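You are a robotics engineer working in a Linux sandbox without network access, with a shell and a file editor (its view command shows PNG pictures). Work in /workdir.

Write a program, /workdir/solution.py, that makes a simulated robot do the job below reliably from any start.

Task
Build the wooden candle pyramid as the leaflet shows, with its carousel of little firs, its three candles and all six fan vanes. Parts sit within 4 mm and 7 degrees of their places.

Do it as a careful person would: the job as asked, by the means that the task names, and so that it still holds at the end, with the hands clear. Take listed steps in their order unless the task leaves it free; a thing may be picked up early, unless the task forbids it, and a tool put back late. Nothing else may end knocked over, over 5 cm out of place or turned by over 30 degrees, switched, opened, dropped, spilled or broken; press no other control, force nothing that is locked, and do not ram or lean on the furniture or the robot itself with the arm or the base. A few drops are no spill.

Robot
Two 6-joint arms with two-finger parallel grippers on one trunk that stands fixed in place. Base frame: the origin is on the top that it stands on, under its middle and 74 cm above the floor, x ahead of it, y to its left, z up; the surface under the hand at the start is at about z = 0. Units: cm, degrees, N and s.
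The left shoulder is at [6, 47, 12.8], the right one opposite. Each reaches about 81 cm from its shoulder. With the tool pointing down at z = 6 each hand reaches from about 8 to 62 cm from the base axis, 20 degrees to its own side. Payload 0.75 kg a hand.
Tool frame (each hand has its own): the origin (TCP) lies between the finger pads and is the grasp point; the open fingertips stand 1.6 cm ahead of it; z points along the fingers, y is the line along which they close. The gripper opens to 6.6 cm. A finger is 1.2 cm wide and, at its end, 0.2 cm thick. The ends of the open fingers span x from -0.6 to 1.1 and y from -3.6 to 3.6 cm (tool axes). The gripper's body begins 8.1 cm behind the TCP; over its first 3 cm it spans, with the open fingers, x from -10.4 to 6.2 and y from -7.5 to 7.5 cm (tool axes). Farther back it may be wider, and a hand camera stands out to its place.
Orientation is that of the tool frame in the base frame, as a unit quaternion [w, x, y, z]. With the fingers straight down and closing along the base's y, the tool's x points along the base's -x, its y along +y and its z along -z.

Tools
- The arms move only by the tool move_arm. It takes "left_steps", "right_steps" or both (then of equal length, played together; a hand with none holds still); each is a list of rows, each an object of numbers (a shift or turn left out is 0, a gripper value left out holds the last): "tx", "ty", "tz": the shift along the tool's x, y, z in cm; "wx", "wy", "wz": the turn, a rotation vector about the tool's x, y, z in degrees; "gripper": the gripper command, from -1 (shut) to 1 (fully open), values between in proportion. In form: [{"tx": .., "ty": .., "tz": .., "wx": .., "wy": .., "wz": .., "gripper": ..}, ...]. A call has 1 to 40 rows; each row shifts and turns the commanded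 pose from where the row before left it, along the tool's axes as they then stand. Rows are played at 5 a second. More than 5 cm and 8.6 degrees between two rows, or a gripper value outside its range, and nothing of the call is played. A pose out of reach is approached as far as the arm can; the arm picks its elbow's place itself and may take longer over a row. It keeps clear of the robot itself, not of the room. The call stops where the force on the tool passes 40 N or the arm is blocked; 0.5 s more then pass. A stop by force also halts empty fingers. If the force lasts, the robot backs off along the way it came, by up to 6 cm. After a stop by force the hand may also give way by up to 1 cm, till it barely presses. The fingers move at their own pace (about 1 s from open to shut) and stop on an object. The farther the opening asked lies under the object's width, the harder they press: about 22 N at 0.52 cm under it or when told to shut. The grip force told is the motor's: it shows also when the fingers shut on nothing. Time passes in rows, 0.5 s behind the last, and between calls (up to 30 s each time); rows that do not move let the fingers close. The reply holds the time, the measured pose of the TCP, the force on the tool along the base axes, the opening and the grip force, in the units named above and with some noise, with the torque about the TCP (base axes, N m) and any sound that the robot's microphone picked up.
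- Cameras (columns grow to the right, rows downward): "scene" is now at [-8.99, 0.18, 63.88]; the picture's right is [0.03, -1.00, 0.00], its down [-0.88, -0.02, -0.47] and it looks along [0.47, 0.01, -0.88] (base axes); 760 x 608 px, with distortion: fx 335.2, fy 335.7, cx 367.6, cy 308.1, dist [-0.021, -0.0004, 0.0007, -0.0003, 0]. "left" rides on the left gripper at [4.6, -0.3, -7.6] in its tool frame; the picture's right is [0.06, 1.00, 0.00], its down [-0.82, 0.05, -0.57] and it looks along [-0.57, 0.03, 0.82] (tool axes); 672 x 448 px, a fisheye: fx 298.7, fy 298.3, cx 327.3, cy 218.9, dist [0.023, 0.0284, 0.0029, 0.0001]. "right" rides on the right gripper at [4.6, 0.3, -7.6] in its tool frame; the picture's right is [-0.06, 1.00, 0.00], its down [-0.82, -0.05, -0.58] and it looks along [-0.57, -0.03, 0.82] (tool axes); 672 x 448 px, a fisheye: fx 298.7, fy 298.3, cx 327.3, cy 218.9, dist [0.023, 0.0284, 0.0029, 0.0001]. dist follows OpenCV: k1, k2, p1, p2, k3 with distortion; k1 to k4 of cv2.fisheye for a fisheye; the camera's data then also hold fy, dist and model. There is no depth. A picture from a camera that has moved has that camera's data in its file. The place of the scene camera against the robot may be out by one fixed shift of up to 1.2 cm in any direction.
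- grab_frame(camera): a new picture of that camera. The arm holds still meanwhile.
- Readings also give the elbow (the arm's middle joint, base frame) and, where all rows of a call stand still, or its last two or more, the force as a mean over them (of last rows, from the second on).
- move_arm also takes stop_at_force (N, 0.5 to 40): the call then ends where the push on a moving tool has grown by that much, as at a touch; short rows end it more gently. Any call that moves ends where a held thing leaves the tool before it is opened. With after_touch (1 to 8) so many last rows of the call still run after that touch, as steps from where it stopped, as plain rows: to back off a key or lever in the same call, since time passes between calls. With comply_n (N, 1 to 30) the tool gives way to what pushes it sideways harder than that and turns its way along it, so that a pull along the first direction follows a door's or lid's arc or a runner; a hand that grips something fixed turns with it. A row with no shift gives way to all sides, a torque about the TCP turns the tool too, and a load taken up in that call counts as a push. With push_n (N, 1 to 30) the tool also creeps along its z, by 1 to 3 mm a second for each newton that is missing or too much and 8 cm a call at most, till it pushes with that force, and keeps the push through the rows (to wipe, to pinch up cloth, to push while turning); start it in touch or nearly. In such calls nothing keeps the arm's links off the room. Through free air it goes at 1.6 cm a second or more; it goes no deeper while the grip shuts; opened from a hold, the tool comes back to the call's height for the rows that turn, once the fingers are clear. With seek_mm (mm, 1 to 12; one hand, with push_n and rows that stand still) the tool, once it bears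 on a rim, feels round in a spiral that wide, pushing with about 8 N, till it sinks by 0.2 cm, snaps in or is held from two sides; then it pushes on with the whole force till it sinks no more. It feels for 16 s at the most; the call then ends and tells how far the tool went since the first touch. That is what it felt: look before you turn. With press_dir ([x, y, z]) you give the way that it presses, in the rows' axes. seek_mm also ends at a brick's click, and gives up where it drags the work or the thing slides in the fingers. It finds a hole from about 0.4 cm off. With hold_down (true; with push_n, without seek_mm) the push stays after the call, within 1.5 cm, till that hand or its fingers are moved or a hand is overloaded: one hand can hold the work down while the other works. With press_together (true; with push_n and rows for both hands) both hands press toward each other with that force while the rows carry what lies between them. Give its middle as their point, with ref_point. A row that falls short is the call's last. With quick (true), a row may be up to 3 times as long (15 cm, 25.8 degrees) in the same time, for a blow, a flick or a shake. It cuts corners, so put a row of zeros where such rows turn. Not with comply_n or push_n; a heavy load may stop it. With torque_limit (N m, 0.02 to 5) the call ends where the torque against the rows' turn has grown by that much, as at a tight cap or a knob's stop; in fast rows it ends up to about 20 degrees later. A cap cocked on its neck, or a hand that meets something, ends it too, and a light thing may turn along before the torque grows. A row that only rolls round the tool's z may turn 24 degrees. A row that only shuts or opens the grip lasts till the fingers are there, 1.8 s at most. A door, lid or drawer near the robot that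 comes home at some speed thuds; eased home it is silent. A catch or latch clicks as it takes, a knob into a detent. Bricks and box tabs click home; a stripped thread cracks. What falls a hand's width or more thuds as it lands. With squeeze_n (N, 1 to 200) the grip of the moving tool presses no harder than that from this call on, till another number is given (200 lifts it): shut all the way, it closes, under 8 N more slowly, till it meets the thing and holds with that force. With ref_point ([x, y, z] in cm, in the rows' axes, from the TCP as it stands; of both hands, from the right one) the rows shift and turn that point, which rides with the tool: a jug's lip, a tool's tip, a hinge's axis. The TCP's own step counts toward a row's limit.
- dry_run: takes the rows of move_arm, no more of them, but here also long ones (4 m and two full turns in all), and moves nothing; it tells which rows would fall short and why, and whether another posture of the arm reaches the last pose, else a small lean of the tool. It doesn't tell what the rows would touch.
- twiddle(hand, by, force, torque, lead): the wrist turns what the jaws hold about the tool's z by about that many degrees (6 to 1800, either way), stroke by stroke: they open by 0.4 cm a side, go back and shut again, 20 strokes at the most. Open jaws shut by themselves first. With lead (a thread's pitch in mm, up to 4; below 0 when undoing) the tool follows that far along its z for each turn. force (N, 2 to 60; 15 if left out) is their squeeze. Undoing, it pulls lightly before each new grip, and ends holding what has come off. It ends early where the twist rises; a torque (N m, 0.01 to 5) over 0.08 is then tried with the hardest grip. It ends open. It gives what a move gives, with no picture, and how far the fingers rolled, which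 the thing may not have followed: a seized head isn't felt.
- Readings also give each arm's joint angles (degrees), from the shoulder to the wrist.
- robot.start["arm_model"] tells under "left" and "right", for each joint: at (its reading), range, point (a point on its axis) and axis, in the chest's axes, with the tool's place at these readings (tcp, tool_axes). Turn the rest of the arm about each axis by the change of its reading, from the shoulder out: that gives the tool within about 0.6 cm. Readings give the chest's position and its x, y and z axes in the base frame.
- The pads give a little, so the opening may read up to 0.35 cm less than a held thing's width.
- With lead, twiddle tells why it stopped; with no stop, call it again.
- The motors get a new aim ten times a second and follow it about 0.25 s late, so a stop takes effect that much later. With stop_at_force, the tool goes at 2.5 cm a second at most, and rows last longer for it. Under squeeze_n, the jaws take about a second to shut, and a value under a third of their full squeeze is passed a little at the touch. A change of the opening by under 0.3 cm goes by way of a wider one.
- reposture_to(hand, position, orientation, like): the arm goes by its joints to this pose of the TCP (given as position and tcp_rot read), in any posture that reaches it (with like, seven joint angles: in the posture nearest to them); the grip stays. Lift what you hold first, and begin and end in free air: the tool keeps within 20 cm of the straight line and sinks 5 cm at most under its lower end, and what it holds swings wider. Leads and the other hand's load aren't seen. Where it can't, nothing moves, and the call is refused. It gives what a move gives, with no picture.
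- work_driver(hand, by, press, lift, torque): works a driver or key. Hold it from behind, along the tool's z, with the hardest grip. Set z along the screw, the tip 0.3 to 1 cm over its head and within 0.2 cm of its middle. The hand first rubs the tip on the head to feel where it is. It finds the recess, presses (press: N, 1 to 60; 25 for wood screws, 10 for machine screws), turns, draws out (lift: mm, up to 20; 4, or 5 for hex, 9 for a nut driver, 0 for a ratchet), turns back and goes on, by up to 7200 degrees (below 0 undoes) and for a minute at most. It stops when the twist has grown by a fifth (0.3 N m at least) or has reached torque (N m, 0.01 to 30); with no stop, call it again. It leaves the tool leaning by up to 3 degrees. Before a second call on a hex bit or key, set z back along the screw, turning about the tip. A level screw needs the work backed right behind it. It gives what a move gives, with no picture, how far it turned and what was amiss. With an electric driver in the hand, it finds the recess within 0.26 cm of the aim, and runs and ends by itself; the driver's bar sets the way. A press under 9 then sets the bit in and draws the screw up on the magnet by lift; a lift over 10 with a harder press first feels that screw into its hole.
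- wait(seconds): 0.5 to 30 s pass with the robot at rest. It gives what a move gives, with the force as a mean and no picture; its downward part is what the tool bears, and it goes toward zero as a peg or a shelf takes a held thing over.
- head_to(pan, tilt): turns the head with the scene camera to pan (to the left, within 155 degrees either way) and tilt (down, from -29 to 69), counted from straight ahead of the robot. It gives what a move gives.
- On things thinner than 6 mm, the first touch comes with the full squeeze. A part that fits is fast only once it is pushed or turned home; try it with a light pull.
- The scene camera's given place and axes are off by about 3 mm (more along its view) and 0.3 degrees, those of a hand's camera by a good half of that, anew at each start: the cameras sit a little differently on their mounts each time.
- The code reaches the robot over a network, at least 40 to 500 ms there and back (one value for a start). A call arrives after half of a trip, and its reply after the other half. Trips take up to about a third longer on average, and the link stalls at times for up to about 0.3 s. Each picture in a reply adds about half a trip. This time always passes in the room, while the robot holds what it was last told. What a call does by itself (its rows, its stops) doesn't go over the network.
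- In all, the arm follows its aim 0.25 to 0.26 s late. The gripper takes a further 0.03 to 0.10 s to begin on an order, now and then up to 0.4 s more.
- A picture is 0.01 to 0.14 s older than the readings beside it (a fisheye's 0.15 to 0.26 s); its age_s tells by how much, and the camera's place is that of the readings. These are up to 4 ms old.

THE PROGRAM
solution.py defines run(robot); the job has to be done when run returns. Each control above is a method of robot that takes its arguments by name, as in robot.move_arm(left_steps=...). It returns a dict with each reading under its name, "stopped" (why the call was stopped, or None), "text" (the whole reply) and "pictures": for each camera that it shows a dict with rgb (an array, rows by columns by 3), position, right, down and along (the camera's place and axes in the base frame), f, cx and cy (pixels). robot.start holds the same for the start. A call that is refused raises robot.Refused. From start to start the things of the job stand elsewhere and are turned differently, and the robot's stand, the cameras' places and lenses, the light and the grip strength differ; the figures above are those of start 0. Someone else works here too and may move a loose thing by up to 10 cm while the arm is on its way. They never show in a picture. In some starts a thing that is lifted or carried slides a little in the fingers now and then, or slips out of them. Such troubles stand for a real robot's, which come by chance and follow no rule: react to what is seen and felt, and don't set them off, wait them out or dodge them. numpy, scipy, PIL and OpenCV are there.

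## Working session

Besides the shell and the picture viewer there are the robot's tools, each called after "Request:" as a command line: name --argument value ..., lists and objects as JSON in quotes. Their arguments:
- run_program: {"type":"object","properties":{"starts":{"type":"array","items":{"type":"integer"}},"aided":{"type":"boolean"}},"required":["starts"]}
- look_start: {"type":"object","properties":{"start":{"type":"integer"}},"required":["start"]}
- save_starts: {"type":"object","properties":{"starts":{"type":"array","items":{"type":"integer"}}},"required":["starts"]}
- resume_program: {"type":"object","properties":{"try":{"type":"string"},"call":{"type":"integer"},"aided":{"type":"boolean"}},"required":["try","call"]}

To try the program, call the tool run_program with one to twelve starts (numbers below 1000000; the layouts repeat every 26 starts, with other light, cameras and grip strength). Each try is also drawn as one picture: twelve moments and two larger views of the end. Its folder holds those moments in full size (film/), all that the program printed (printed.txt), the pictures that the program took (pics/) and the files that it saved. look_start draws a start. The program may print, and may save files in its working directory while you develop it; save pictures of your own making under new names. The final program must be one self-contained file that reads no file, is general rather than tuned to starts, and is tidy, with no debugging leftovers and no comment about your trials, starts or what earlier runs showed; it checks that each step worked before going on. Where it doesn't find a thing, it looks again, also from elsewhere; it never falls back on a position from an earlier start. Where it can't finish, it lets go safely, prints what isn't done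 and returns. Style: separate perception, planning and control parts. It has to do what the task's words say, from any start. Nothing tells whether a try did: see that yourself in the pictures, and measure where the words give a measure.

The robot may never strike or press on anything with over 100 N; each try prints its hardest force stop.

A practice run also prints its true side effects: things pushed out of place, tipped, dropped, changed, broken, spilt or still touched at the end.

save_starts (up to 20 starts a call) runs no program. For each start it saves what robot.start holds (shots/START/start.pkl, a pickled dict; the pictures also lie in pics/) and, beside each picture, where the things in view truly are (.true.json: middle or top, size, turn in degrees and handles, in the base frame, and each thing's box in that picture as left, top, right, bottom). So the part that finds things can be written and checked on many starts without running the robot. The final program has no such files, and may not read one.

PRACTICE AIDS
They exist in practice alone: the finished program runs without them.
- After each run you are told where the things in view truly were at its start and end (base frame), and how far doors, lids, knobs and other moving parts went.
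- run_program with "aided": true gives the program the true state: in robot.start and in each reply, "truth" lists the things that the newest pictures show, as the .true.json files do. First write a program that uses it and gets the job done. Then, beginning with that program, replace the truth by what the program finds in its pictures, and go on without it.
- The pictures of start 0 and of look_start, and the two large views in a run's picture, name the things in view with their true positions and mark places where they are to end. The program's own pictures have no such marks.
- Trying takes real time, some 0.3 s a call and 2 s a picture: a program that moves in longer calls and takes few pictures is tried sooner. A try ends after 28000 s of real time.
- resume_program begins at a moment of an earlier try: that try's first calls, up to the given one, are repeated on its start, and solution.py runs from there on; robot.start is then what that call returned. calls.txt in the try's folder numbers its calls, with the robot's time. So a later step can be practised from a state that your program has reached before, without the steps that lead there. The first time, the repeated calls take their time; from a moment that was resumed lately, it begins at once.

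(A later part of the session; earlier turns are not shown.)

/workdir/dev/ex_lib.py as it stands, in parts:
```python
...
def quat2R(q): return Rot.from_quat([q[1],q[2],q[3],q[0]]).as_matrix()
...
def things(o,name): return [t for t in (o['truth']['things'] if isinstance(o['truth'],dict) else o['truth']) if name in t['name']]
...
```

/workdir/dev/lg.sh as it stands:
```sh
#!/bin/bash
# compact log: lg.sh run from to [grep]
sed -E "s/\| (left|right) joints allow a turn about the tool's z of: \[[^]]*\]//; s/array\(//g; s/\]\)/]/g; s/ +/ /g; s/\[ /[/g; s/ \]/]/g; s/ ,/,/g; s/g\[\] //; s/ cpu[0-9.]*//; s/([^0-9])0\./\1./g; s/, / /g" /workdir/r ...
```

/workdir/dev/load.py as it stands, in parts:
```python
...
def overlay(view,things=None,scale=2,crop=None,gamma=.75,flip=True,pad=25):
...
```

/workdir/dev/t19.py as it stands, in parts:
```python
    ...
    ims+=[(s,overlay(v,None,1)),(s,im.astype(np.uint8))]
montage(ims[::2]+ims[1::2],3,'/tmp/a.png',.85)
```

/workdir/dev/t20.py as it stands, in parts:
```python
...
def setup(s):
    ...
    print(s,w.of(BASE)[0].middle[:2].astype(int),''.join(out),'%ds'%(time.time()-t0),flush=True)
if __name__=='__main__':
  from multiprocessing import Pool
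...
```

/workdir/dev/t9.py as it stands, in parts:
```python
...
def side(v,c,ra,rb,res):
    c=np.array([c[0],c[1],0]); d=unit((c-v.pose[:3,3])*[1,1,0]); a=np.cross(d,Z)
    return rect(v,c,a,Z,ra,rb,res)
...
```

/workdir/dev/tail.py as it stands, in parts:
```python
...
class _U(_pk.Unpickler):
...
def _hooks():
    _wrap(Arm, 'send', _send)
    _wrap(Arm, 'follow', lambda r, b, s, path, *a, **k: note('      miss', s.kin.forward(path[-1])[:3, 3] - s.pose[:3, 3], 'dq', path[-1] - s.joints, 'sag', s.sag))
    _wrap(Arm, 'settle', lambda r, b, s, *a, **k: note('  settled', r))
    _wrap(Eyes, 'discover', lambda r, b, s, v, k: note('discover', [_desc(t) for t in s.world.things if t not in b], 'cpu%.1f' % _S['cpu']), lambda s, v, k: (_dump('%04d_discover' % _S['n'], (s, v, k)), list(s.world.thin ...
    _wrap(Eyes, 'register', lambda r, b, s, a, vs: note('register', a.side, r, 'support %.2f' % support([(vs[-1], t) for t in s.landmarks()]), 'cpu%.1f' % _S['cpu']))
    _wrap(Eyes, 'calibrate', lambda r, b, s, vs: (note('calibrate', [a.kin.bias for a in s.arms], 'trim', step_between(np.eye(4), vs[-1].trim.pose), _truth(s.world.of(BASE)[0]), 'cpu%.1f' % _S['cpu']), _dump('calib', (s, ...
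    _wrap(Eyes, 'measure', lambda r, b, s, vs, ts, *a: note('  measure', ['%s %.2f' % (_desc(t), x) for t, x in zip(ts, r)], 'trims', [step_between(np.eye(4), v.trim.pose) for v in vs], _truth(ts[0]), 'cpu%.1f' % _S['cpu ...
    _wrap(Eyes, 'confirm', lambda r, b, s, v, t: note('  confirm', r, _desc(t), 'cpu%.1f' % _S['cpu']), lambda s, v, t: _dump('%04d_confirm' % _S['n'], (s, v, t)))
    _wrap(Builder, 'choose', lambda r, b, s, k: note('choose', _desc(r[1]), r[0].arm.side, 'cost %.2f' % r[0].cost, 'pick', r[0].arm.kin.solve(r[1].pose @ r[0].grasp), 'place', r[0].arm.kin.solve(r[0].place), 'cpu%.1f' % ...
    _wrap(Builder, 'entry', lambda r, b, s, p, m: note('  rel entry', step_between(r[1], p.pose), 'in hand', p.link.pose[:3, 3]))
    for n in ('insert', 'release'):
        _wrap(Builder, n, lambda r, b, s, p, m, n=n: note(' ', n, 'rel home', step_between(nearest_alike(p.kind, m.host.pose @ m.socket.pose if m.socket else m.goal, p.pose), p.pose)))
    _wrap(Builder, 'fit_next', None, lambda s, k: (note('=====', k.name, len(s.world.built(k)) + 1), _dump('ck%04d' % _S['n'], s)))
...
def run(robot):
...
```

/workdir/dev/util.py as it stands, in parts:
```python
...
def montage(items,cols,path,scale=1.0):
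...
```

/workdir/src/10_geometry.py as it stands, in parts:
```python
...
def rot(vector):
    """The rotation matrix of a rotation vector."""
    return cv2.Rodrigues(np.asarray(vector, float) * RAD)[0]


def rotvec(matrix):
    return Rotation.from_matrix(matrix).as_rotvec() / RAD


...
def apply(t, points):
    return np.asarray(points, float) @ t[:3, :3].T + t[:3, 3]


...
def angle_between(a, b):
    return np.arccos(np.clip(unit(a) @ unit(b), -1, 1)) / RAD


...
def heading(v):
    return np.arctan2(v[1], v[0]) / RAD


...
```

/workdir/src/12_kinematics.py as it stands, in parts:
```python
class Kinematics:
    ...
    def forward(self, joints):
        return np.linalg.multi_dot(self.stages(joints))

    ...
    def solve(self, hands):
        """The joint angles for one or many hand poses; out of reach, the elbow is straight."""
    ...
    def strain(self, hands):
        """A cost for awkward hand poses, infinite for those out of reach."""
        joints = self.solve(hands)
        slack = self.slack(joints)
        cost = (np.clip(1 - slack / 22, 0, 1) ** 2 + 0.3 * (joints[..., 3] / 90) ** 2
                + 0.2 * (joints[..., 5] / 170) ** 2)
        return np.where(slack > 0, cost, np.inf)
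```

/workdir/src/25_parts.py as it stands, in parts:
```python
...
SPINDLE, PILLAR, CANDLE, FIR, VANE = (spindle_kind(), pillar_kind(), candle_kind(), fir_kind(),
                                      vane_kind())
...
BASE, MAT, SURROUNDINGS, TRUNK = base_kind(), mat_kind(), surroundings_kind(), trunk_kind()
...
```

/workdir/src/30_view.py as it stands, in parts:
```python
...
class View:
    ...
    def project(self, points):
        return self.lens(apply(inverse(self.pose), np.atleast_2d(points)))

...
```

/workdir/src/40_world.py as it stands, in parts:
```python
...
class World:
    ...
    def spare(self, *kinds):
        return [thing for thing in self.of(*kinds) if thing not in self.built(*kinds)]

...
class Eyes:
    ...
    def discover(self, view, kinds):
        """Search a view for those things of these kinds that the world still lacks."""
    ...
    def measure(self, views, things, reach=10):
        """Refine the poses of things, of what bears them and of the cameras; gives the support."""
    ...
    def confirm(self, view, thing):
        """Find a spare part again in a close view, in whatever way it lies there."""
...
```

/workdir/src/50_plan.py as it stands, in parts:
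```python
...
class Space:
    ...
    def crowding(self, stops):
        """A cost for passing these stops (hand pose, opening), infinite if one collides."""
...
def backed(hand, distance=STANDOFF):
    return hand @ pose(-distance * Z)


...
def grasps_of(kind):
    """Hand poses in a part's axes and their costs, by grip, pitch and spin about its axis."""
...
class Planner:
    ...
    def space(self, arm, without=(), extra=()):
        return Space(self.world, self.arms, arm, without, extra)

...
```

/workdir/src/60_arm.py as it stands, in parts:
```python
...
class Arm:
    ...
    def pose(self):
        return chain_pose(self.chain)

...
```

```bash
cd /workdir; cat > dev/dbg.py <<'E'
from load import *
import os
RESUME=''
_cwd=os.getcwd(); os.chdir('/tmp'); 
import load
load.RESUME=''
exec(open('/workdir/dev/tail.py').read(),load.__dict__); os.chdir(_cwd)
def ld(run,name):
    f=sorted(glob.glob(f'/workdir/runs/{run}/dbg/{name}*'))[0]
    o=load._U(open(f,'rb')).load()
    def fix(x):
        if isinstance(x,View): x.smooth=cv2.GaussianBlur(x.rgb.astype(np.float32),(0,0),0.6)
        elif isinstance(x,(list,tuple)):
            for y in x: fix(y)
    fix(o); return o
def show(run,ns,size=440,pad=40,cols=4,out='/tmp/a.png',dots=True):
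    ims=[]
    for n in ns:
        r=run
        if ':' in str(n): r,n=n.split(':'); r=run[:9]+r
        E,vs,ts,a=ld(r,'%04d_measure'%int(n)); E.measure(vs,ts,*a)
        for v in vs:
            im=np.ascontiguousarray(overlay(v,[t for t in v.things if getattr(t,'kind',None) not in (MAT,TRUNK)] if dots else [E.world.things[0]],size,ts[0] if pad else None,pad=pad)); cv2.putText(im,str(n),(3,15),0,.5,(0,255,0),1); ims.append(im)
    montage(ims,cols,out)
if __name__=='__main__':
    kw=dict(a.split('=') for a in sys.argv[2:] if '=' in a)
    show(sys.argv[1],[a for a in sys.argv[2:] if '=' not in a],**{k:int(v) for k,v in kw.items()})
E
cd dev; ls ../runs/008_start4/dbg | tr '\n' ' ' | sed 's/_measure.pkl//g'| cut -c1-1500; python3 dbg.py 008_start4 102 353 432 512 550 138
```

```text
0004_discover.pkl 0029_confirm.pkl 0029 0034 0038 0044 0047 0052 0060 0063_confirm.pkl 0063 0070 0074 0080 0084 0090 0102 0105_confirm.pkl 0105 0112 0116 0120 0123 0126 0138 0141_confirm.pkl 0141 0148 0152 0158 0161 0166 0178 0181_confirm.pkl 0181 0188 0192 0197 0203 0209 0217 0220_confirm.pkl 0220 0226 0230 0236 0241 0244 0252 0255_confirm.pkl 0255 0261 0265 0271 0277 0285 0288_confirm.pkl 0288 0295 0299 0305 0311 0317 0326 0329_confirm.pkl 0329 0336 0340 0345 0353 0356_confirm.pkl 0356 0363 0367 0370 0374 0380 0389 0392_confirm.pkl 0392 0399 0403 0409 0415 0421 0432 0435_confirm.pkl 0435 0442 0446 0452 0458 0464 0476 0479_confirm.pkl 0479 0486 0490 0496 0499 0503 0512 0515_confirm.pkl 0515 0522 0526 0532 0537 0540 0550 0553_confirm.pkl 0553 0560 0564 0568 0571 0574 0583 0586_confirm.pkl 0586 0593 0597 0603 0606 0611 0623 0626_confirm.pkl 0626 0632 0636 0642 0647 0651 0663 0666_confirm.pkl 0666 0672 0676 0682 0688 0694 0703 0706_confirm.pkl 0706 calib.pkl ck0026.pkl ck0060.pkl ck0102.pkl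 ck0138.pkl ck0178.pkl ck0217.pkl ck0252.pkl ck0285.pkl ck0326.pkl ck0353.pkl ck0389.pkl ck0432.pkl ck0476.pkl ck0512.pkl ck0550.pkl ck0583.pkl ck0623.pkl ck0663.pkl ck0703.pkl Traceback (most recent call last):
  File "/workdir/dev/dbg.py", line 27, in <module>
    show(sys.argv[1],[a for a in sys.argv[2:] if '=' not in a],**{k:int(v) for k,v in kw.items()})
    ~~~~^^^^^^^^^^^^^^^^^^^^^^^^^^^^^^^^^^^^^^^^^^^^^^^^^^^^^^^^^^^^^^^^^^^^^^^^^^^^^^^^^^^^^^^^^^
  File "/workdir/dev/dbg.py", line 24, in show
    montage(ims,cols,out)
    ~~~~~~~^^^^^^^^^^^^^^
  File "/workdir/dev/util.py", line 39, in montage
    for name,im in items:
        ^^^^^^^
ValueError: too many values to unpack (expected 2)
```

View /tmp/a.png

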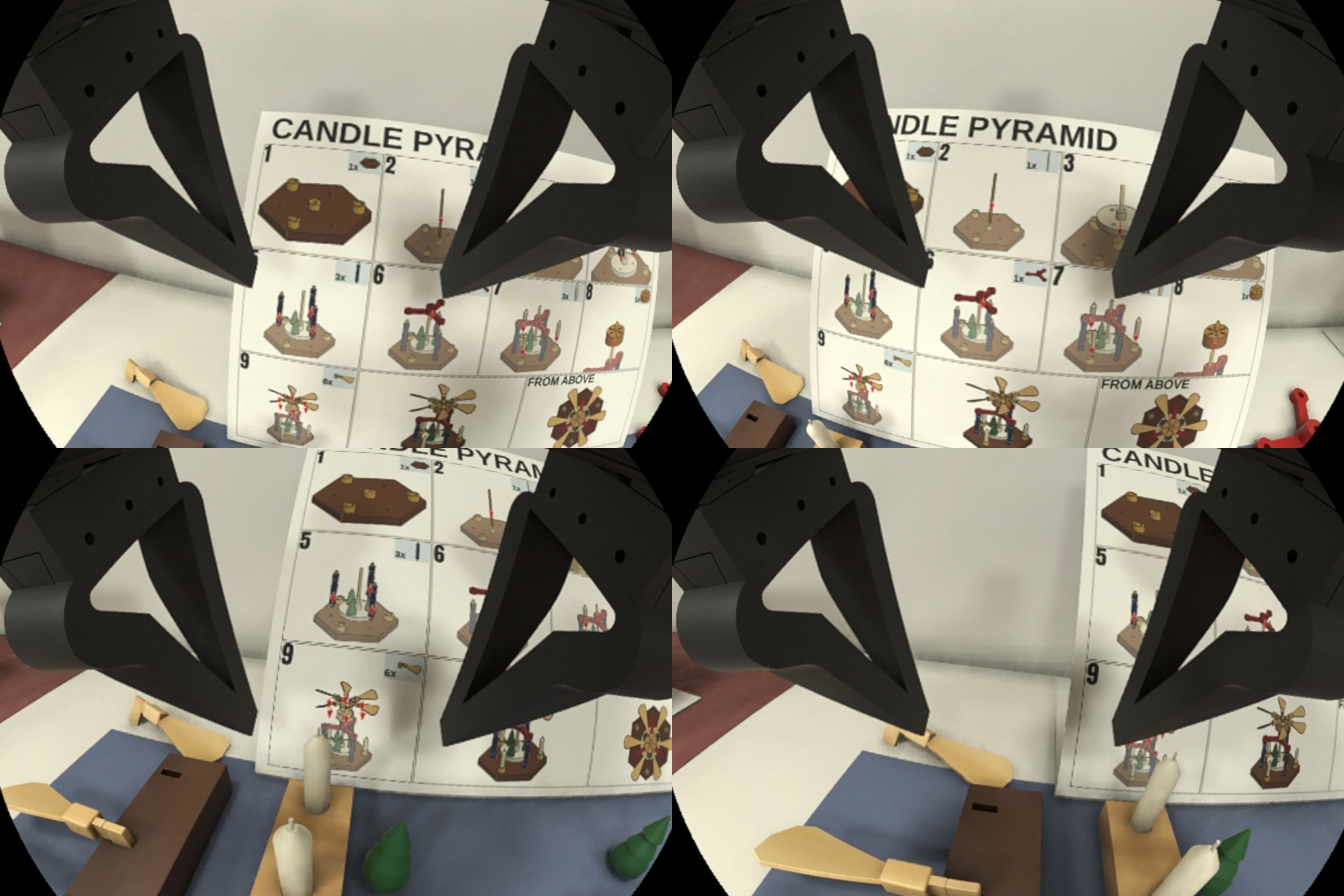

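```bash
cd /workdir/dev; sed -i 's/cv2.putText(im,str(n),(3,15),0,.5,(0,255,0),1); ims.append(im)/ims.append((n,im))/' dbg.py; rm /tmp/a.png; ./lg.sh 008_start3 60 110 "measure|rel entry|push" | cut -c1-340; ./lg.sh 008_start4 486 512 | cut -c1-300 | tail -22
```

```text
[60 146s] mv r n5 {'push_n': 10 'seek_mm': 3} F[3.0 7.6 7.7] w.68 gf30.5 the right tool went since the first touch: [.07 -.11 -.19] at [36.35 5.94 8.38] lead [.31 -.13 -4.91 -.39 7.4 -.06]
[65 150s] measure ['spindle@[36.52 6.45 .42] tilt.5 yaw25 .68'] trims [[-.04 .03 .11 .03 -.23 -.38] [-. .05 .08 .23 -.36 .18]] TRUE [36.1 5.6 9.2] tilt0 yaw-161.0 z[.4 17.9] est[36.49 6.38 9.17]
[68 164s] measure ['disc@[31.92 -23.09 .] tilt.2 yaw-1 .69'] trims [[.02 .06 .04 -.01 -.03 -.01]] TRUE [32.2 -23.4 1.4] tilt0 yaw-151.0 z[.0 2.8] est[31.92 -23.08 1.55]
[68 164s] measure ['disc@[31.92 -23.09 .] tilt.2 yaw-1 .69'] trims [[.02 .06 .04 -.01 -.03 -.01]] TRUE [32.2 -23.4 1.4] tilt0 yaw-151.0 z[.0 2.8] est[31.92 -23.08 1.55]
[75 172s] measure ['disc@[31.75 -23.18 1.58] tilt.5 yaw-1 .67'] trims [[. -. . . . -.]] TRUE [32.0 -23.4 2.9] tilt0 yaw-151.0 z[1.5 4.3] est[31.76 -23.18 3.13]
[79 183s] measure ['disc@[35.73 6. 20.12] tilt.8 yaw-65 .57' 'base@[36.06 5.91 .] tilt.1 yaw55 .76' 'spindle@[36.33 6.18 .35] tilt3.9 yaw25 .66'] trims [[.01 .07 -.02 -.08 -.12 -.27] [-.04 .09 -.06 .22 -.28 .11]] TRUE [35.7 5.8 21.5] tilt1 yaw145.0 z[20.0 22.9] est[35.71 5.99 21.67]
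[79 183s] rel entry [-.67 .4 2.3 .77 -.27 -.16] in hand [1.91 . 2.8]
[85 190s] measure ['disc@[35.67 5.15 18.11] tilt.3 yaw-65 .57' 'base@[36.05 5.86 .] tilt.1 yaw55 .77' 'spindle@[36.27 6.15 .35] tilt4.0 yaw25 .55'] trims [[.01 .05 .01 -.13 -.24 -.17] [-.04 .06 -.05 .15 -.31 .13]] TRUE [35.7 4.9 19.4] tilt0 yaw145.0 z[18.0 20.9] est[35.68 5.16 19.66]
[85 190s] rel entry [.02 .07 .3 -.27 -.08 -.03] in hand [1.91 -. 2.8]
[85 190s] rel entry [.02 .07 .3 -.27 -.08 -.03] in hand [1.91 -. 2.8]
[87 209s] mv r n5 {'push_n': 10 'seek_mm': 3} F[-.2 -1.6 8.4] w1.76 gf29.8 the right tool went since the first touch: [-.19 -.31 -.44] at [35.4 4.87 20.78] lead [.74 3.42 -5.81 .99 5.81 -.66]
[92 213s] measure ['disc@[35.67 5.14 17.45] tilt4.0 yaw-66 .12'] trims [[-.05 -.02 -.03 -.13 -.31 -.05] [.06 -.03 .09 -.13 -.55 .3]] TRUE [29.6 -1.6 3.6] tilt128 yaw103.0 z[-1.6 8.8] est[35.65 5.03 19.]
[95 227s] measure ['fir@[17.28 10.29 -.02] tilt.9 yaw-0 .45'] trims [[-.06 -.1 -.55 .25 -.02 -.03]] TRUE [17.3 10.1 2.7] tilt0 yaw-5.0 z[.0 5.4] est[17.24 10.27 2.68]
[95 227s] measure ['fir@[17.23 10.44 -.01] tilt.2 yaw-0 .53'] trims [[-.02 -.09 -.17 .06 -.04 -.01]] TRUE [17.3 10.1 2.7] tilt0 yaw-5.0 z[.0 5.4] est[17.23 10.43 2.69]
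[101 234s] measure ['fir@[17.41 10.77 1.37] tilt.2 yaw-0 .71'] trims [[-. -. . -. . .]] TRUE [17.5 10.4 4.1] tilt0 yaw-4.0 z[1.4 6.8] est[17.41 10.78 4.07]
[105 243s] measure ['fir@[37.43 7.32 20.43] tilt3.0 yaw-6 .60' 'disc@[35.72 5.05 17.3] tilt1.4 yaw-65 .20'] trims [[-.12 .01 .07 -.08 -.22 -.06] [-.35 .01 -.07 -.16 -.44 .39]] TRUE [37.5 6.8 23.1] tilt3 yaw-10.0 z[20.3 25.8] est[37.42 7.18 23.13]
[105 243s] rel entry [-.05 -.35 1.9 2.64 1.57 .] in hand [.49 -.01 2.49]
[501 1060s] miss [.03 -.04 .11] dq [-.02 .14 -.51 .01 .6 .03] sag [-.03 -.99 1.45 .69 -1.23 .38]
[501 1060s] settled [.03 -.05 .11]
[503 1060s] measure ['hub@[29.78 6.95 18.13] tilt.1 yaw32 .84' 'base@[30.01 7.44 -.01] tilt.0 yaw2 .78' 'spindle@[30.26 7.91 .25] tilt3.9 yaw22 .90'] trims [[-.05 -.04 .02 .09 .01 -.08] [-.12 -.03 -.02 .07 -. .02]] TRUE [28.9 6.9 20.5] tilt0 yaw-148.0 z[18.1 22.9] est[29.78 6.94 20.56]
[503 1060s] rel entry [.1 .06 .42 .06 -.12 .2] in hand [.78 -. 1.91]
[504 1063s] mv r n4 F[2.8 7.6 1.5] w5.64 gf32.5 at [29.54 6.7 20.39] lead [.17 -1.46 2.04 .43 -1.45 .88]
[504 1063s] miss [-.02 -.03 -.18] dq [-.02 -.14 .58 .03 -.46 .17] sag [-.05 -.87 1.04 .7 -.75 .41]
[505 1065s] mv r n4 F[3.1 7.7 1.2] w5.64 gf32.4 at [29.55 6.68 20.2] lead [.25 -1.56 2.16 .21 -1.54 .96]
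[505 1065s] miss [-.03 -.01 .01] dq [.08 -.12 .24 -.21 -.18 .11] sag [-.07 -.99 1.5 .72 -1.11 .55]
[505 1065s] settled [-.02 -.01 .01]
[505 1065s] rel entry [.02 . .44 .08 .17 -.02] in hand [.78 -. 1.91]
[506 1066s] mv r n4 F[2.2 8.0 5.9] w5.64 gf32.9 at [29.59 6.68 19.95] lead [.22 -.89 1.94 .54 -1.14 .82]
[506 1066s] miss [-.07 -.02 -.75] dq [-.01 .65 .02 .29 .36 -.12] sag [-. -1.08 1.5 .55 -1.26 .64]
[507 1084s] mv r n5 {'push_n': 10 'seek_mm': 3} F[1.1 3.5 12.4] w5.64 gf33.0 the right tool went since the first touch: [.03 .41 -.06] at [29.62 7.11 19.91] lead [-.04 .3 -1.11 1.8 3.5 -.44]
[507 1084s] insert rel home [-.11 .02 .6 1.83 -3.62 .53]
[508 1085s] mv r n1 F[.6 3.5 11.6] w5.64 gf32.7 at [29.63 7.12 19.91] lead [.08 -.01 .04 -.26 .03 .26]
[509 1086s] mv r n1 g[1.0] F[-.5 -.3 1.4] w6.60 gf.1 heard: thud at [29.26 6.9 18.34] lead [.02 -.83 -.78 -1.08 -.52 .42]
[510 1088s] mv r n5 F[1.1 5.7 -.2] w6.60 gf.0 at [27.84 5.04 18.83] lead [.52 -2.56 -.65 -.65 -.8 .18]
[510 1088s] miss [-.09 .43 2.93] dq [.28 -2.11 -1. -.35 -1.05 -.12] sag [. . . . . .]
[512 1088s] measure ['hub@[30.08 7.31 17.83] tilt4.1 yaw32 .16'] trims [[-.12 -.23 .07 -.24 .16 .12] [-.06 -.25 .03 -.35 -.1 .35]] TRUE [19.8 1.3 3.6] tilt37 yaw172.0 z[-.7 8.0] est[30.05 7.14 20.25]
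[512 1088s] release rel home [-.08 -.11 .53 3.05 -2.86 1.17]
[512 1088s] ===== vane 1
[512 1088s] choose vane@[41.37 30.42 1.3] tilt1.9 yaw90 left cost .08 pick [-16.15 23.27 101.56 -14.31 52.48 82.31] place [-55.45 21.63 66.89 -2.34 85.89 32.2]
```

```bash
cd /workdir/dev; python3 dbg.py 008_start4 490 3:79 421 7:82 size=460 pad=70 2>&1 | tail -3; ./lg.sh 008_start7 55 95 "measure" | cut -c1-240
```

```text
    f=sorted(glob.glob(f'/workdir/runs/{run}/dbg/{name}*'))[0]
      ~~~~~~~~~~~~~~~~~~~~~~~~~~~~~~~~~~~~~~~~~~~~~~~~~~~~~^^^
IndexError: list index out of range
[66 157s] measure ['spindle@[29.29 11.2 .5] tilt2.7 yaw31 .67'] trims [[-.02 -.11 .01 .29 -.11 .09] [-.13 -.1 -.01 -.03 -.01 -.16]] TRUE [28.7 10.6 9.2] tilt0 yaw-155.0 z[.4 17.9] est[29.12 10.82 9.24]
[69 171s] measure ['disc@[17.45 -15.32 -.] tilt.1 yaw66 .58'] trims [[-.07 -.05 .06 -.01 -.04 -.01]] TRUE [17.3 -15.5 1.4] tilt0 yaw-84.0 z[.0 2.8] est[17.45 -15.33 1.55]
[69 171s] measure ['disc@[17.45 -15.32 -.] tilt.1 yaw66 .58'] trims [[-.07 -.05 .06 -.01 -.03 -.01]] TRUE [17.3 -15.5 1.4] tilt0 yaw-84.0 z[.0 2.8] est[17.45 -15.33 1.55]
[75 178s] measure ['disc@[17.29 -15.76 1.62] tilt.3 yaw66 .52'] trims [[. -. . -. -. -.]] TRUE [17.1 -15.8 3.0] tilt0 yaw-84.0 z[1.6 4.4] est[17.29 -15.75 3.17]
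[79 193s] measure ['disc@[29.27 11.06 19.7] tilt2.4 yaw-66 .55' 'base@[28.99 10.68 .] tilt.0 yaw60 .00' 'spindle@[29.24 11.14 .2] tilt1.9 yaw31 .79'] trims [[.07 .01 .06 .22 -.12 -.22] [-.1 .01 -.04 .07 .11 -.23]] TRUE [28.8 10.9 21.1] tilt
[85 200s] measure ['disc@[29.01 10.55 18.23] tilt.4 yaw-60 .57' 'base@[28.95 10.63 .] tilt.0 yaw60 .00' 'spindle@[29.19 11.08 .21] tilt1.5 yaw31 .74'] trims [[.05 .01 .09 .12 -.12 -.2] [-.09 -.01 -.02 .12 .05 -.16]] TRUE [28.6 10.3 19.6] ti
[91 207s] measure ['disc@[29.01 10.64 18.26] tilt.2 yaw-60 .57' 'base@[28.91 10.62 .] tilt.0 yaw60 .00' 'spindle@[29.14 11.06 .21] tilt2.0 yaw31 .72'] trims [[.05 . .11 .11 -.13 -.16] [-.11 -.01 -.03 .1 .01 -.15]] TRUE [28.6 10.4 19.7] tilt
[95 211s] measure ['disc@[29.01 10.44 18.14] tilt.2 yaw-60 .56' 'base@[28.91 10.63 .] tilt.0 yaw60 .00' 'spindle@[29.14 11.07 .21] tilt2.3 yaw31 .72'] trims [[.06 .01 .11 .12 -.13 -.2] [-.11 -. -.03 .12 .03 -.16]] TRUE [28.6 10.2 19.5] tilt
```

```bash
cd /workdir/dev; python3 dbg.py 008_start4 490 3:79 421 7:66 size=400 pad=70 2>&1 | tail -3
```

```text
(no output)
```

View /tmp/a.png

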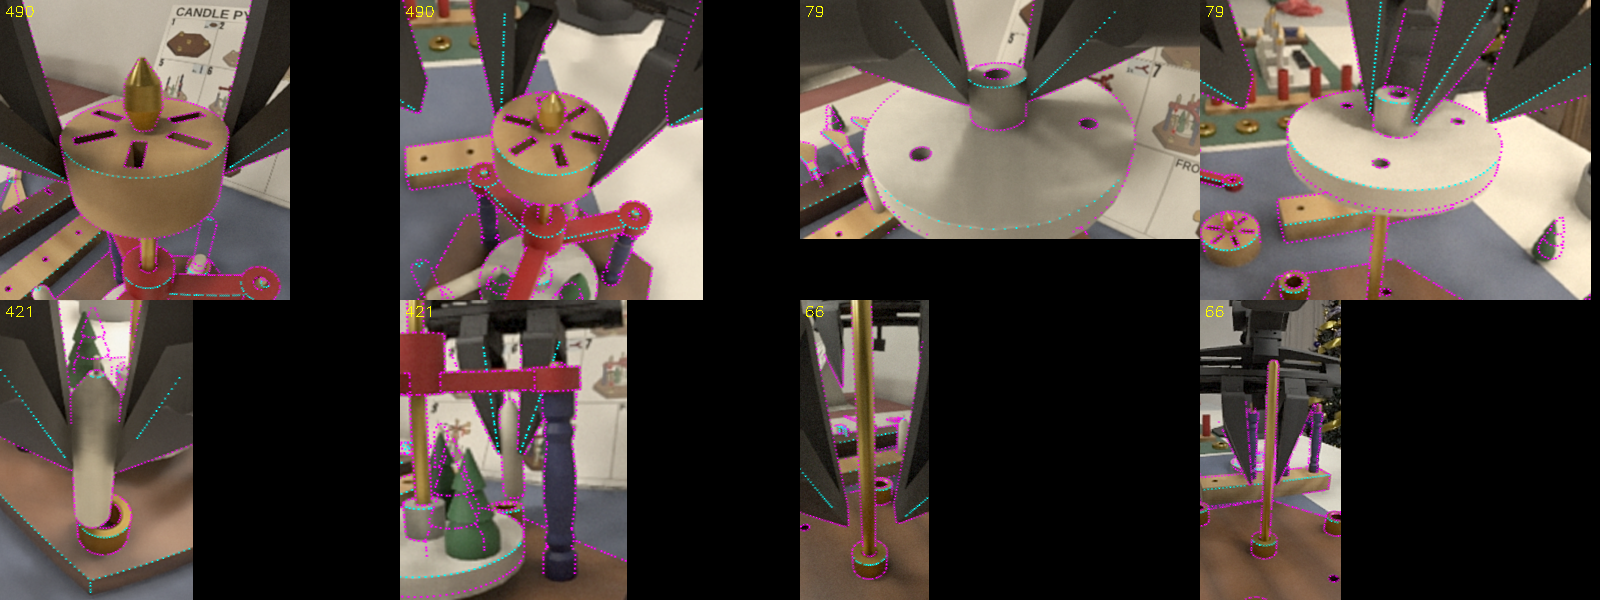

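```bash
cd /workdir/dev; cat > t22.py <<'E'
from dbg import *
from scipy.optimize import least_squares
import re
for run in ('008_start3','008_start4','008_start7'):
    M=pickle.load(open(f'../runs/{run}/moves.pkl','rb')); B=ld(run,'ck00')
    L=open(f'../runs/{run}/log.txt').read()
    for a in B.arms:
        first=int(re.search(r'\[(\d+) \d+s\]    mv %s .*push_n'%a.side[0],L).group(1))
        m=[x for x in M if x['side']==a.side and x['n']<first]; k=a.kin
        rows=[]
        for p,x in zip(m,m[1:]):
            if len(x['aims'])<8: continue
            d=x['aims'][-1]-x['aims'][-4]
            rows.append((x,np.sign(d)*(np.abs(d)>.7)))
        def res(v):
            G=pose(v[:3],rot(v[3:6]))
            return np.concatenate([(k.solve(G@k.forward(x['aim']))-x['read']-v[6:]*s)*np.where(s!=0,1,.3) for x,s in rows])
        r=least_squares(res,np.zeros(12)); st=pickle.load(open(f'../shots/{run[9:]}/start.pkl','rb'))
        R0=quat2R(st[a.side+'_tcp_rot']); G=pose(r.x[:3],rot(r.x[3:6])); p0=np.array(st[a.side+'_position'])
        print(run,a.side,len(rows),'G rot',r.x[3:6],'ideal',rotvec(rot(180*Y)@R0.T),'dp',apply(G,p0)-p0,'lag',r.x[6:],'rms',r.fun.reshape(-1,6).std(0))
        if run=='008_start4' and a.side=='left':
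            for p,x in zip(m,m[1:]):
                print(x['n'],len(x['aims']),'moved',x['read']-p['read'],'last',x['aims'][-1]-x['aims'][max(-3,-len(x['aims']))],'lead',k.solve(G@k.forward(x['aim']))-x['read'],x['F'])
E
python3 t22.py | sed -E 's/ +/ /g; s/([^0-9])0\./\1./g'
```

```text
008_start3 left 11 G rot [-.27 -.33 -.11] ideal [-.57 -.92 .11] dp [ .05 -.11 .23] lag [.16 .06 .17 .26 .21 .44] rms [.19 .42 .56 .25 .26 .3 ]
008_start3 right 8 G rot [ .56 .23 -.55] ideal [ 1.15 -.69 -.57] dp [ .15 -.06 .23] lag [-.02 .32 .37 -.06 .31 .42] rms [.17 .24 .27 .2 .2 .31]
008_start4 left 11 G rot [-.34 -.51 .01] ideal [-.69 -.92 .11] dp [.06 .01 .24] lag [.28 .23 .41 .2 .1 .43] rms [.23 .3 .12 .16 .24 .23]
5 12 moved [-74.35 -14.09 35.05 31.04 -54.4 -64.44] last [-1.59 -.3 .75 .64 -1.17 -1.38] lead [-.02 -.33 .37 -.11 -.61 -.14] [ .1 -2.6 2.9]
7 13 moved [ 18.68 83.07 -106.06 -23.83 71.35 14.66] last [ .4 1.6 -2.05 -.51 1.36 .34] lead [ .45 -.28 -.51 -.23 -.2 .25] [-3.7 10. -3.8]
9 9 moved [ 21.74 -25.92 42.23 -24.07 -28.81 48.48] last [ .7 -.83 1.32 -.77 -.9 1.55] lead [ .56 -1.32 .32 -.51 -.16 .58] [ 4.9 -5.7 2.4]
11 9 moved [ 29.67 -44.78 57.35 -29.15 -25.36 66.83] last [ .94 -1.4 1.8 -.91 -.79 2.1 ] lead [ .46 -.21 .08 -.26 -.08 .16] [ 2.9 -.1 1.6]
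13 11 moved [ -2.1 71.81 -89.42 5.93 52.6 30.81] last [-.05 1.71 -2.13 .14 1.25 .76] lead [-.25 -.24 -.47 .01 -.07 .57] [-9.8 3.6 -1.5]
15 19 moved [ 8.33 -70.46 61.05 37.8 -13.06 -95.49] last [ .09 -.86 .75 .46 -.16 -1.18] lead [-.01 -.36 .48 .27 -.35 -.79] [ 2.3 -.8 4.2]
27 4 moved [-.48 .38 .47 .13 .18 -.43] last [-.15 .05 .01 .04 .06 -.13] lead [-.43 .16 . .17 -.13 -.46] [-.8 1.1 1. ]
36 25 moved [-20.82 35.03 25.35 -90.11 -57.12 128.66] last [-.19 .31 .23 -.81 -.51 1.15] lead [-.21 .01 .18 -.17 .01 .19] [ 1.8 -.6 2.2]
61 25 moved [ 21.16 -35.27 -25.41 89.92 57.08 -128.26] last [ .18 -.32 -.24 .81 .51 -1.16] lead [-.27 -.5 -.76 .34 -.01 -.86] [-.8 -.9 -2.8]
72 13 moved [-46.75 -5.92 25.02 -1.61 -77.26 2.01] last [-.91 -.11 .48 -.02 -1.5 .02] lead [-.5 -.31 .28 .26 -.73 -.67] [ 2.2 -1.5 1.5]
104 12 moved [ 17.61 60.35 -39.13 11.6 8.41 -19.74] last [ .37 1.3 -.85 .27 .18 -.45] lead [ .22 -.08 -.63 .24 -.41 -.46] [-4.7 3. 1.2]
106 4 moved [ 1.17 1.67 -2.96 -2.47 1.73 2.66] last [. . . . . .] lead [ .18 -.12 -.54 .1 -.38 .12] [-5.9 3.5 .2]
107 5 moved [ .38 6.55 -3.74 .4 -2.82 .15] last [ .06 1.54 -.9 .16 -.82 -.08] lead [ .17 -.23 -.49 .55 -.83 -.71] [-5.3 4.3 1.1]
108 2 moved [-.02 .06 .13 .13 -.56 -.11] last [-. . -. -. . -.] lead [-.33 -1.59 .63 .62 -.85 -.99] [ 5. -4.7 -1.6]
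109 2 moved [-.16 -.32 .37 .09 -.18 -.35] last [-. . -. -. -. -.] lead [-.32 -1.71 .56 .62 -.8 -.94] [ 6. -3.8 -2.5]
110 1 moved [-.12 -.09 .18 .52 -.23 -.61] last [. . . . . .] lead [-.2 -1.62 .38 .11 -.57 -.33] [ 6.5 -3.9 .2]
111 3 moved [ .03 -1.28 -.65 -.45 2.51 .11] last [ . -.93 -.52 -.32 1.44 .38] lead [-.23 -1.78 -.39 -.02 -.67 .12] [-.1 -.1 -3.5]
113 14 moved [-25.37 -27.45 31.28 13.98 -3.74 -22.03] last [-1.15 .4 -.06 .6 -.27 -.97] lead [-.37 .16 -.63 -.08 -.11 -.29] [-1.1 2.8 1. ]
117 4 moved [ .6 1.77 .36 -2.11 -1.9 1.36] last [ .88 .46 1.24 1.58 -1. -1.58] lead [ .04 .07 .52 .86 -.77 -1.17] [ .8 -.7 2.3]
118 4 moved [-.31 .68 .05 .51 -.22 -.57] last [ .88 .46 1.24 1.58 -1.5 -1.58] lead [ .22 .04 .23 .16 -.38 -.56] [-.4 -.4 3.1]
121 4 moved [ .16 .06 -.17 -.5 .22 .43] last [ .88 1.36 1.24 1.59 -1.5 -1.59] lead [ .14 .04 .26 .48 -.43 -.72] [ .8 -1.2 1.8]
124 4 moved [ .03 .12 -.34 -.34 .64 .08] last [ .88 1.36 1.24 1.59 -1.5 -1.59] lead [ .11 .08 .23 .35 -.47 -.42] [ 1.6 -1.5 2.5]
127 4 moved [-.29 .06 -.03 .75 -.13 -.46] last [ .88 1.36 1.24 1.59 -1.5 -1.59] lead [ .27 .05 .19 . -.3 -.44] [ . -.7 3.2]
128 4 moved [ .35 -.1 .15 -.69 .12 .58] last [ .88 1.36 1.24 1.59 -1.5 -1.59] lead [ .04 .13 -.01 .4 -.29 -.99] [ .1 -.6 2. ]
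129 4 moved [-.34 .04 -.32 .34 .29 -.65] last [ .88 1.36 1.24 1.59 -1.5 -1.59] lead [ .22 .15 .15 .32 -.55 -.77] [ .4 -1.1 2.1]
130 4 moved [ . -.04 -.05 .35 -.03 -.37] last [ .88 1.36 1.24 1.59 -1.5 -1.59] lead [ .33 .22 .29 -.04 -.71 -.32] [ . -1.1 2.9]
131 5 moved [-.06 1.38 .7 1.23 -1.76 -1.78] last [ .04 .51 .35 .44 -.78 -.51] lead [ .47 .07 .45 -.13 -.85 .12] [ .3 -1.3 2.1]
132 1 moved [ .14 -. .11 -.6 -.12 .69] last [. . . . . .] lead [ .32 -.6 .37 .14 -.79 -.02] [ 1.7 -2.5 .9]
008_start4 right 8 G rot [ .65 -.61 -.2 ] ideal [ 1.15 -.8 -.57] dp [ .09 -.14 .49] lag [ .09 .2 .38 -.17 .19 .19] rms [.15 .18 .22 .18 .2 .3 ]
008_start7 left 11 G rot [-.16 -.6 -.03] ideal [-.57 -1.03 .11] dp [ .07 -.02 .22] lag [ .35 -.04 .46 .3 .09 .42] rms [.09 .17 .24 .34 .16 .22]
008_start7 right 8 G rot [ .25 -.55 -.11] ideal [ 1.15 -.69 -.57] dp [ .23 -.09 .44] lag [ .11 .19 .1 -.01 .01 .12] rms [.28 .3 .27 .18 .15 .18]
```

```bash
cd /workdir/dev; ./lg.sh 008_start7 172 190 | cut -c1-250; python3 - <<'E'
import json,glob,collections
C=collections.Counter()
for s in range(26):
    t=json.load(open(glob.glob(f'/workdir/shots/{s}/pics/*scene*.true.json')[0])); t=t['things'] if isinstance(t,dict) else t
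    for x in t:
        if x['tilt']>4: C[x['name'],x['tilt']]+=1
    print(s,[(x['centre'],x['tilt']) for x in t if 'fir' in x['name'] and x['tilt']>4],end='; ')
print(C)
E
python3 dbg.py 008_start7 178 size=800 pad=0 cols=1
```

```text
[172 394s] mv l n5 {'push_n': 10 'seek_mm': 3} F[-4.3 3.1 10.4] w2.32 gf27.6 the left tool went since the first touch: [.0 .0 -.07] at [31.33 13.85 7.2] lead [-.72 -5.13 -5.02 1.84 9.73 -4.79]
[172 394s] insert rel home [.03 .15 -5.65 .46 -.09 -.]
[173 395s] mv l n1 F[-3.9 2.8 9.2] w2.32 gf27.7 at [31.41 13.82 7.2] lead [-.03 -.05 .09 -.03 .09 -.14]
[174 396s] mv l n1 g[.14] F[-1.5 .8 .5] w3.73 gf.0 at [31.39 13.84 7.25] lead [-.05 -.05 .19 -.02 -.16 -.1]
[175 398s] mv l n4 F[-.8 -.2 -2.2] w3.73 gf.1 at [32.35 15.09 9.75] lead [.02 -1.74 -1.07 -.2 .9 -.06]
[175 398s] miss [-.1 -.36 1.3] dq [-.22 -1.29 -.65 -.5 .65 .24] sag [. . . . . .]
[177 398s] measure ['fir@[31.63 13.8 4.15] tilt7.4 yaw175 .18'] trims [[-.06 -.14 .05 .18 -.12 .24] [.12 -.17 .12 -.15 -.63 -.08]] TRUE [26.1 13.2 6.9] tilt35 yaw-17.0 z[3.8 10.0] est[31.35 14. 6.83]
[177 398s] release rel home [-.11 .09 -5.75 3.16 2.23 -.]
[177 398s] ===== fir 3
[177 398s] choose fir@[30.17 30.04 -.] tilt.2 yaw0 left cost .96 pick [-22.35 9.45 125.89 -29.48 40.49 89.61] place [-58.15 18.95 91.55 3.35 46.7 .17]
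[178 406s] mv r n22 g[1.0] F[1.8 2.5 .9] w6.56 gf.0 at [24.78 -36.05 27.57] lead [.29 .11 -.82 -.49 .94 .]
[178 406s] miss [.22 .05 .43] dq [.53 .56 -1.24 -.79 .69 .3] sag [. . . . . .]
[179 411s] mv l n14 g[.65] F[.9 -1.3 2.7] w5.43 gf.0 at [30.11 31.71 5.97] lead [-.06 -.39 -.28 .24 .86 .21]
[179 411s] miss [.05 -.16 .67] dq [-.3 -.84 -.7 .54 1.11 -.09] sag [. . . . . .]
[180 411s] measure ['fir@[30.78 30.16 -.] tilt.6 yaw0 .26'] trims [[.01 -.04 -.07 -.07 .14 .03]] TRUE [30.6 30.6 2.3] tilt36 yaw122.0 z[-.9 5.5] est[30.79 30.18 2.7]
[180 411s] measure ['fir@[30.56 29.57 .32] tilt35.7 yaw80 .00'] trims [[.01 -.04 -.07 -.07 .14 .03]] TRUE [30.6 30.6 2.3] tilt36 yaw122.0 z[-.9 5.5] est[31.06 31.07 2.51]
[180 411s] confirm True fir@[30.56 29.57 .32] tilt35.7 yaw80
[181 417s] mv l n19 g[.14] F[-4.6 -1.0 3.3] w3.70 gf.1 at [31.44 34.4 4.48] lead [.22 -.12 -1.15 .34 .8 -.36]
[181 417s] miss [.26 .09 .42] dq [-.02 -.57 -.74 .64 .55 -.66] sag [. . . . . .]
[182 418s] mv l n5 F[1.1 -1.5 .6] w3.54 gf.6 stopped in row 5 (left hand): the force on the tool passed its limit at 41 N (the readings are from after the stop); the commanded pose is now the measured one stops so far: 1 the hardest at 41 N stopped i
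[182 418s] miss [-1.35 -.86 -1.76] dq [-2.97 2.05 .48 1.53 -2.2 -1.15] sag [. . . . . .]
[183 420s] mv l n4 F[-1.0 -.1 .2] w3.43 gf.1 stopped in row 4 (left hand): the force on the tool passed its limit at 51 N (the readings are from after the stop); the commanded pose is now the measured one stops so far: 2 the hardest at 51 N stopped i
[183 420s] miss [-1.39 -.66 -1.76] dq [-2.49 2.08 .6 1.63 -1.97 -.66] sag [-1.5 1.5 .38 1.22 -1.5 -.92]
[184 421s] mv l n4 F[-.4 -.9 .6] w3.40 gf.1 stopped in row 4 (left hand): the force on the tool passed its limit at 50 N (the readings are from after the stop); the commanded pose is now the measured one stops so far: 3 the hardest at 51 N stopped in
[184 421s] miss [-1.4 -.57 -1.74] dq [-2.26 2.15 .56 1.76 -1.72 -.41] sag [-1.5 1.5 .87 1.5 -1.5 -1.45]
[185 423s] mv l n1 g[-1.0] F[-.6 .4 .6] w.00 gf21.5 stops so far: 3 the hardest at 51 N at [32.47 31.83 4.38] lead [-.03 .01 -.03 .08 -.11 -.07]
[185 423s] Traceback (most recent call last):
0 []; 1 []; 2 []; 3 []; 4 []; 5 []; 6 []; 7 [([30.6, 30.6, 2.3], 36)]; 8 [([27.8, 15.0, 0.9], 103)]; 9 [([15.4, 22.3, 0.9], 103)]; 10 []; 11 []; 12 []; 13 []; 14 [([27.0, 14.0, 1.0], 103)]; 15 []; 16 [([29.3, 16.3, 2.0], 63)]; 17 []; 18 [([26.1, 25.6, 2.3], 36)]; 19 []; 20 []; 21 []; 22 []; 23 []; 24 [([11.4, 21.9, 0.9], 103), ([18.8, 21.7, 1.0], 103)]; 25 [([16.2, 26.3, 0.9], 103)]; Counter({('fan vane', 32): 30, ('little fir', 103): 6, ('little fir', 36): 2, ('little fir', 63): 1, ('fan vane', 89): 1})Traceback (most recent call last):
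  File "/workdir/dev/dbg.py", line 27, in <module>
    show(sys.argv[1],[a for a in sys.argv[2:] if '=' not in a],**{k:int(v) for k,v in kw.items()})
    ~~~~^^^^^^^^^^^^^^^^^^^^^^^^^^^^^^^^^^^^^^^^^^^^^^^^^^^^^^^^^^^^^^^^^^^^^^^^^^^^^^^^^^^^^^^^^^
  File "/workdir/dev/dbg.py", line 21, in show
    E,vs,ts,a=ld(r,'%04d_measure'%int(n)); E.measure(vs,ts,*a)
              ~~^^^^^^^^^^^^^^^^^^^^^^^^^
  File "/workdir/dev/dbg.py", line 9, in ld
    f=sorted(glob.glob(f'/workdir/runs/{run}/dbg/{name}*'))[0]
      ~~~~~~~~~~~~~~~~~~~~~~~~~~~~~~~~~~~~~~~~~~~~~~~~~~~~~^^^
IndexError: list index out of range
```

```bash
cd /workdir/dev; python3 - <<'E'
from dbg import *
E,v,t=ld('008_start7','0180_confirm'); E.confirm(v,t)
a=overlay(v,[x for x in v.things if getattr(x,'kind',None) not in (MAT,TRUNK)],1.2)
E,v,k=ld('008_start7','0004_discover'); E.discover(v,k)
u=v.project([30.6,30.6,2])[0].astype(int); b=cv2.resize(v.rgb[u[1]-60:u[1]+60,u[0]-70:u[0]+70],None,fx=4,fy=4,interpolation=cv2.INTER_CUBIC)
montage([('hand',a),('scene',b)],2,'/tmp/a.png')
E
```

```text
(no output)
```

View /tmp/a.png

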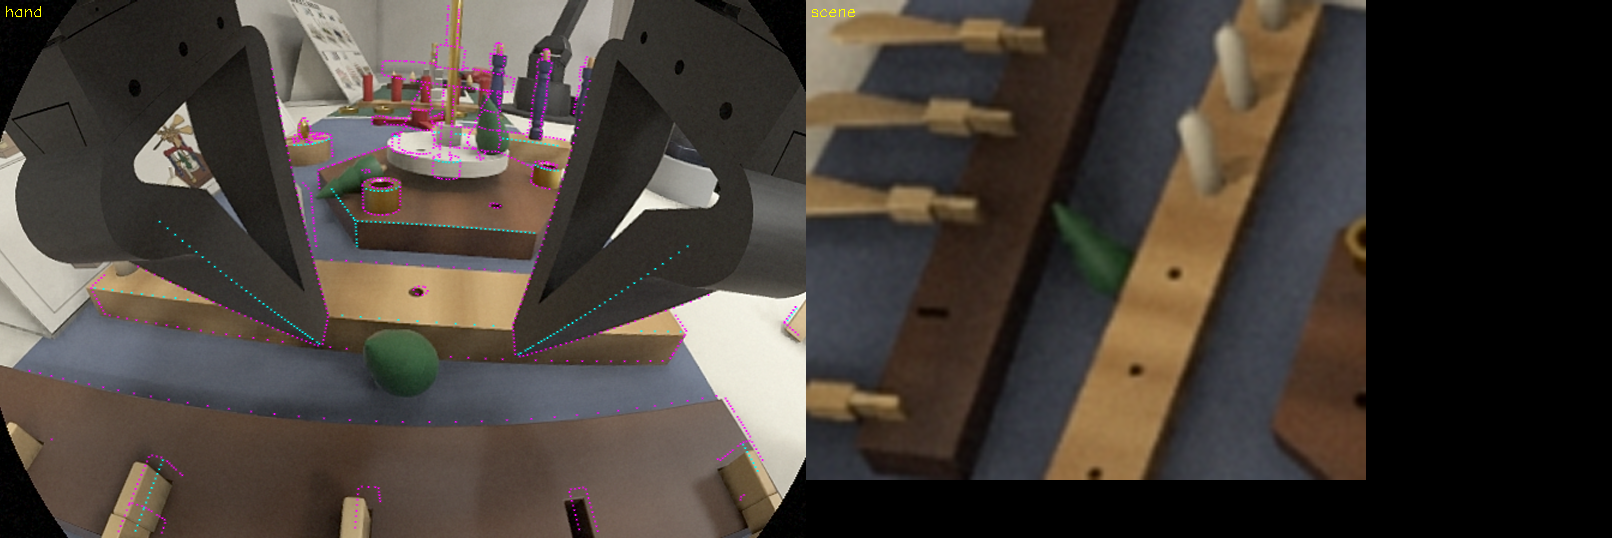

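```bash
cd /workdir/dev; cat > t23.py <<'E'
from t20 import *
def one(s):
    arms,w=setup(s); P=Planner(arms,w); out=''
    for p in w.spare(VANE):
        if p.socket: continue
        G,c=grasps_of(VANE); ok=np.isfinite(c); res=[]
        for a in arms:
            H=p.pose@G[ok]; st=np.maximum.reduce([a.kin.strain(h) for h in (H,backed(H),pose(1.5*Z)@H)])
            sp=P.space(a,[p,*arms]); n=0
            for h in H[np.isfinite(st)]:
                n+=np.isfinite(sp.crowding([(h,2.47),(backed(h,1.5),2.47),(backed(h),4.17)]))
            res+=[int(np.isfinite(st).sum()),int(n)]
        out+=' (%d,%d)h%d t%d %s'%(*apply(p.pose,(2.35,0,2))[:2],heading(p.pose[:3,0]),angle_between(p.pose[:3,2],Z),'%d/%d %d/%d'%tuple(res))
    print(s,out,flush=True)
from multiprocessing import Pool
Pool(2).map(one,range(26),1)
E
OMP_NUM_THREADS=1 python3 t23.py | sort -n
```

```text
0  (14,-5)h-103 t32 12/0 17/0 (16,8)h-157 t32 26/2 19/2 (21,43)h-31 t32 21/0 0/0
1  (12,12)h-93 t32 20/2 11/0 (17,29)h-94 t32 26/2 0/0 (62,38)h-34 t32 9/0 0/0
2  (17,6)h-140 t32 16/2 5/1 (49,40)h78 t32 17/0 0/0 (63,35)h129 t32 4/0 0/0
3  (2,20)h92 t32 23/2 5/0 (48,38)h-48 t32 16/2 0/0 (23,47)h-166 t31 18/2 0/0
4  (5,29)h-118 t32 25/2 0/0 (33,39)h-124 t32 26/0 0/0 (63,38)h17 t32 5/1 0/0
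5  (24,9)h-170 t32 26/2 22/2 (22,41)h149 t32 14/2 0/0 (63,37)h45 t32 18/2 0/0
6  (38,6)h-108 t32 8/0 10/0 (1,26)h-98 t32 20/2 3/0 (44,41)h178 t32 19/2 0/0 (54,32)h5 t32 7/1 0/0
7  (3,27)h131 t32 26/2 0/0 (51,45)h65 t32 24/2 0/0
8  (11,27)h46 t32 11/1 0/0 (14,0)h175 t32 14/0 24/2 (29,45)h86 t32 13/0 0/0 (32,35)h172 t32 26/0 0/0
9  (14,33)h-165 t32 26/2 0/0 (54,38)h72 t32 26/2 0/0
10  (13,34)h-41 t32 16/1 0/0 (44,47)h64 t32 11/2 0/0
11  (7,29)h139 t32 26/2 0/0
12  (9,31)h65 t32 11/1 0/0 (60,36)h32 t32 15/2 0/0
13  (9,9)h113 t32 22/0 7/0 (7,26)h125 t32 26/0 3/0 (30,34)h159 t32 23/0 0/0 (63,37)h-171 t32 12/0 0/0 (33,46)h127 t32 7/1 0/0
14  (12,22)h-97 t32 26/2 5/0 (11,7)h-65 t32 13/2 13/0 (54,39)h58 t32 26/2 0/0 (29,41)h48 t32 11/1 0/0
15  (14,29)h136 t32 22/2 0/0 (39,43)h-119 t32 26/0 0/0 (57,36)h79 t32 26/1 0/0
16  (15,20)h74 t32 16/2 5/0 (48,41)h57 t32 14/2 0/0
17  (13,32)h-167 t32 26/2 0/0 (27,39)h105 t32 11/1 0/0
18  (57,44)h-71 t32 6/0 0/0 (13,31)h-134 t32 26/2 0/0
19  (52,40)h72 t32 26/0 0/0
20  (24,6)h-92 t32 16/2 13/0 (11,17)h108 t32 23/2 6/0 (13,31)h137 t32 21/2 0/0 (59,40)h73 t32 26/2 0/0
21  (15,13)h-110 t32 20/2 8/0 (5,30)h-120 t32 25/2 0/0 (37,41)h70 t32 10/0 0/0
22  (12,6)h90 t32 19/0 11/0 (14,26)h-115 t32 26/2 1/0 (57,45)h-33 t32 12/2 0/0
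23 
24  (16,11)h-121 t32 19/2 7/1 (6,24)h72 t90 19/0 0/0 (37,42)h106 t32 11/1 0/0
25  (53,46)h-74 t32 10/0 0/0 (23,49)h-146 t31 23/3 0/0 (49,13)h-101 t32 4/0 0/0
```

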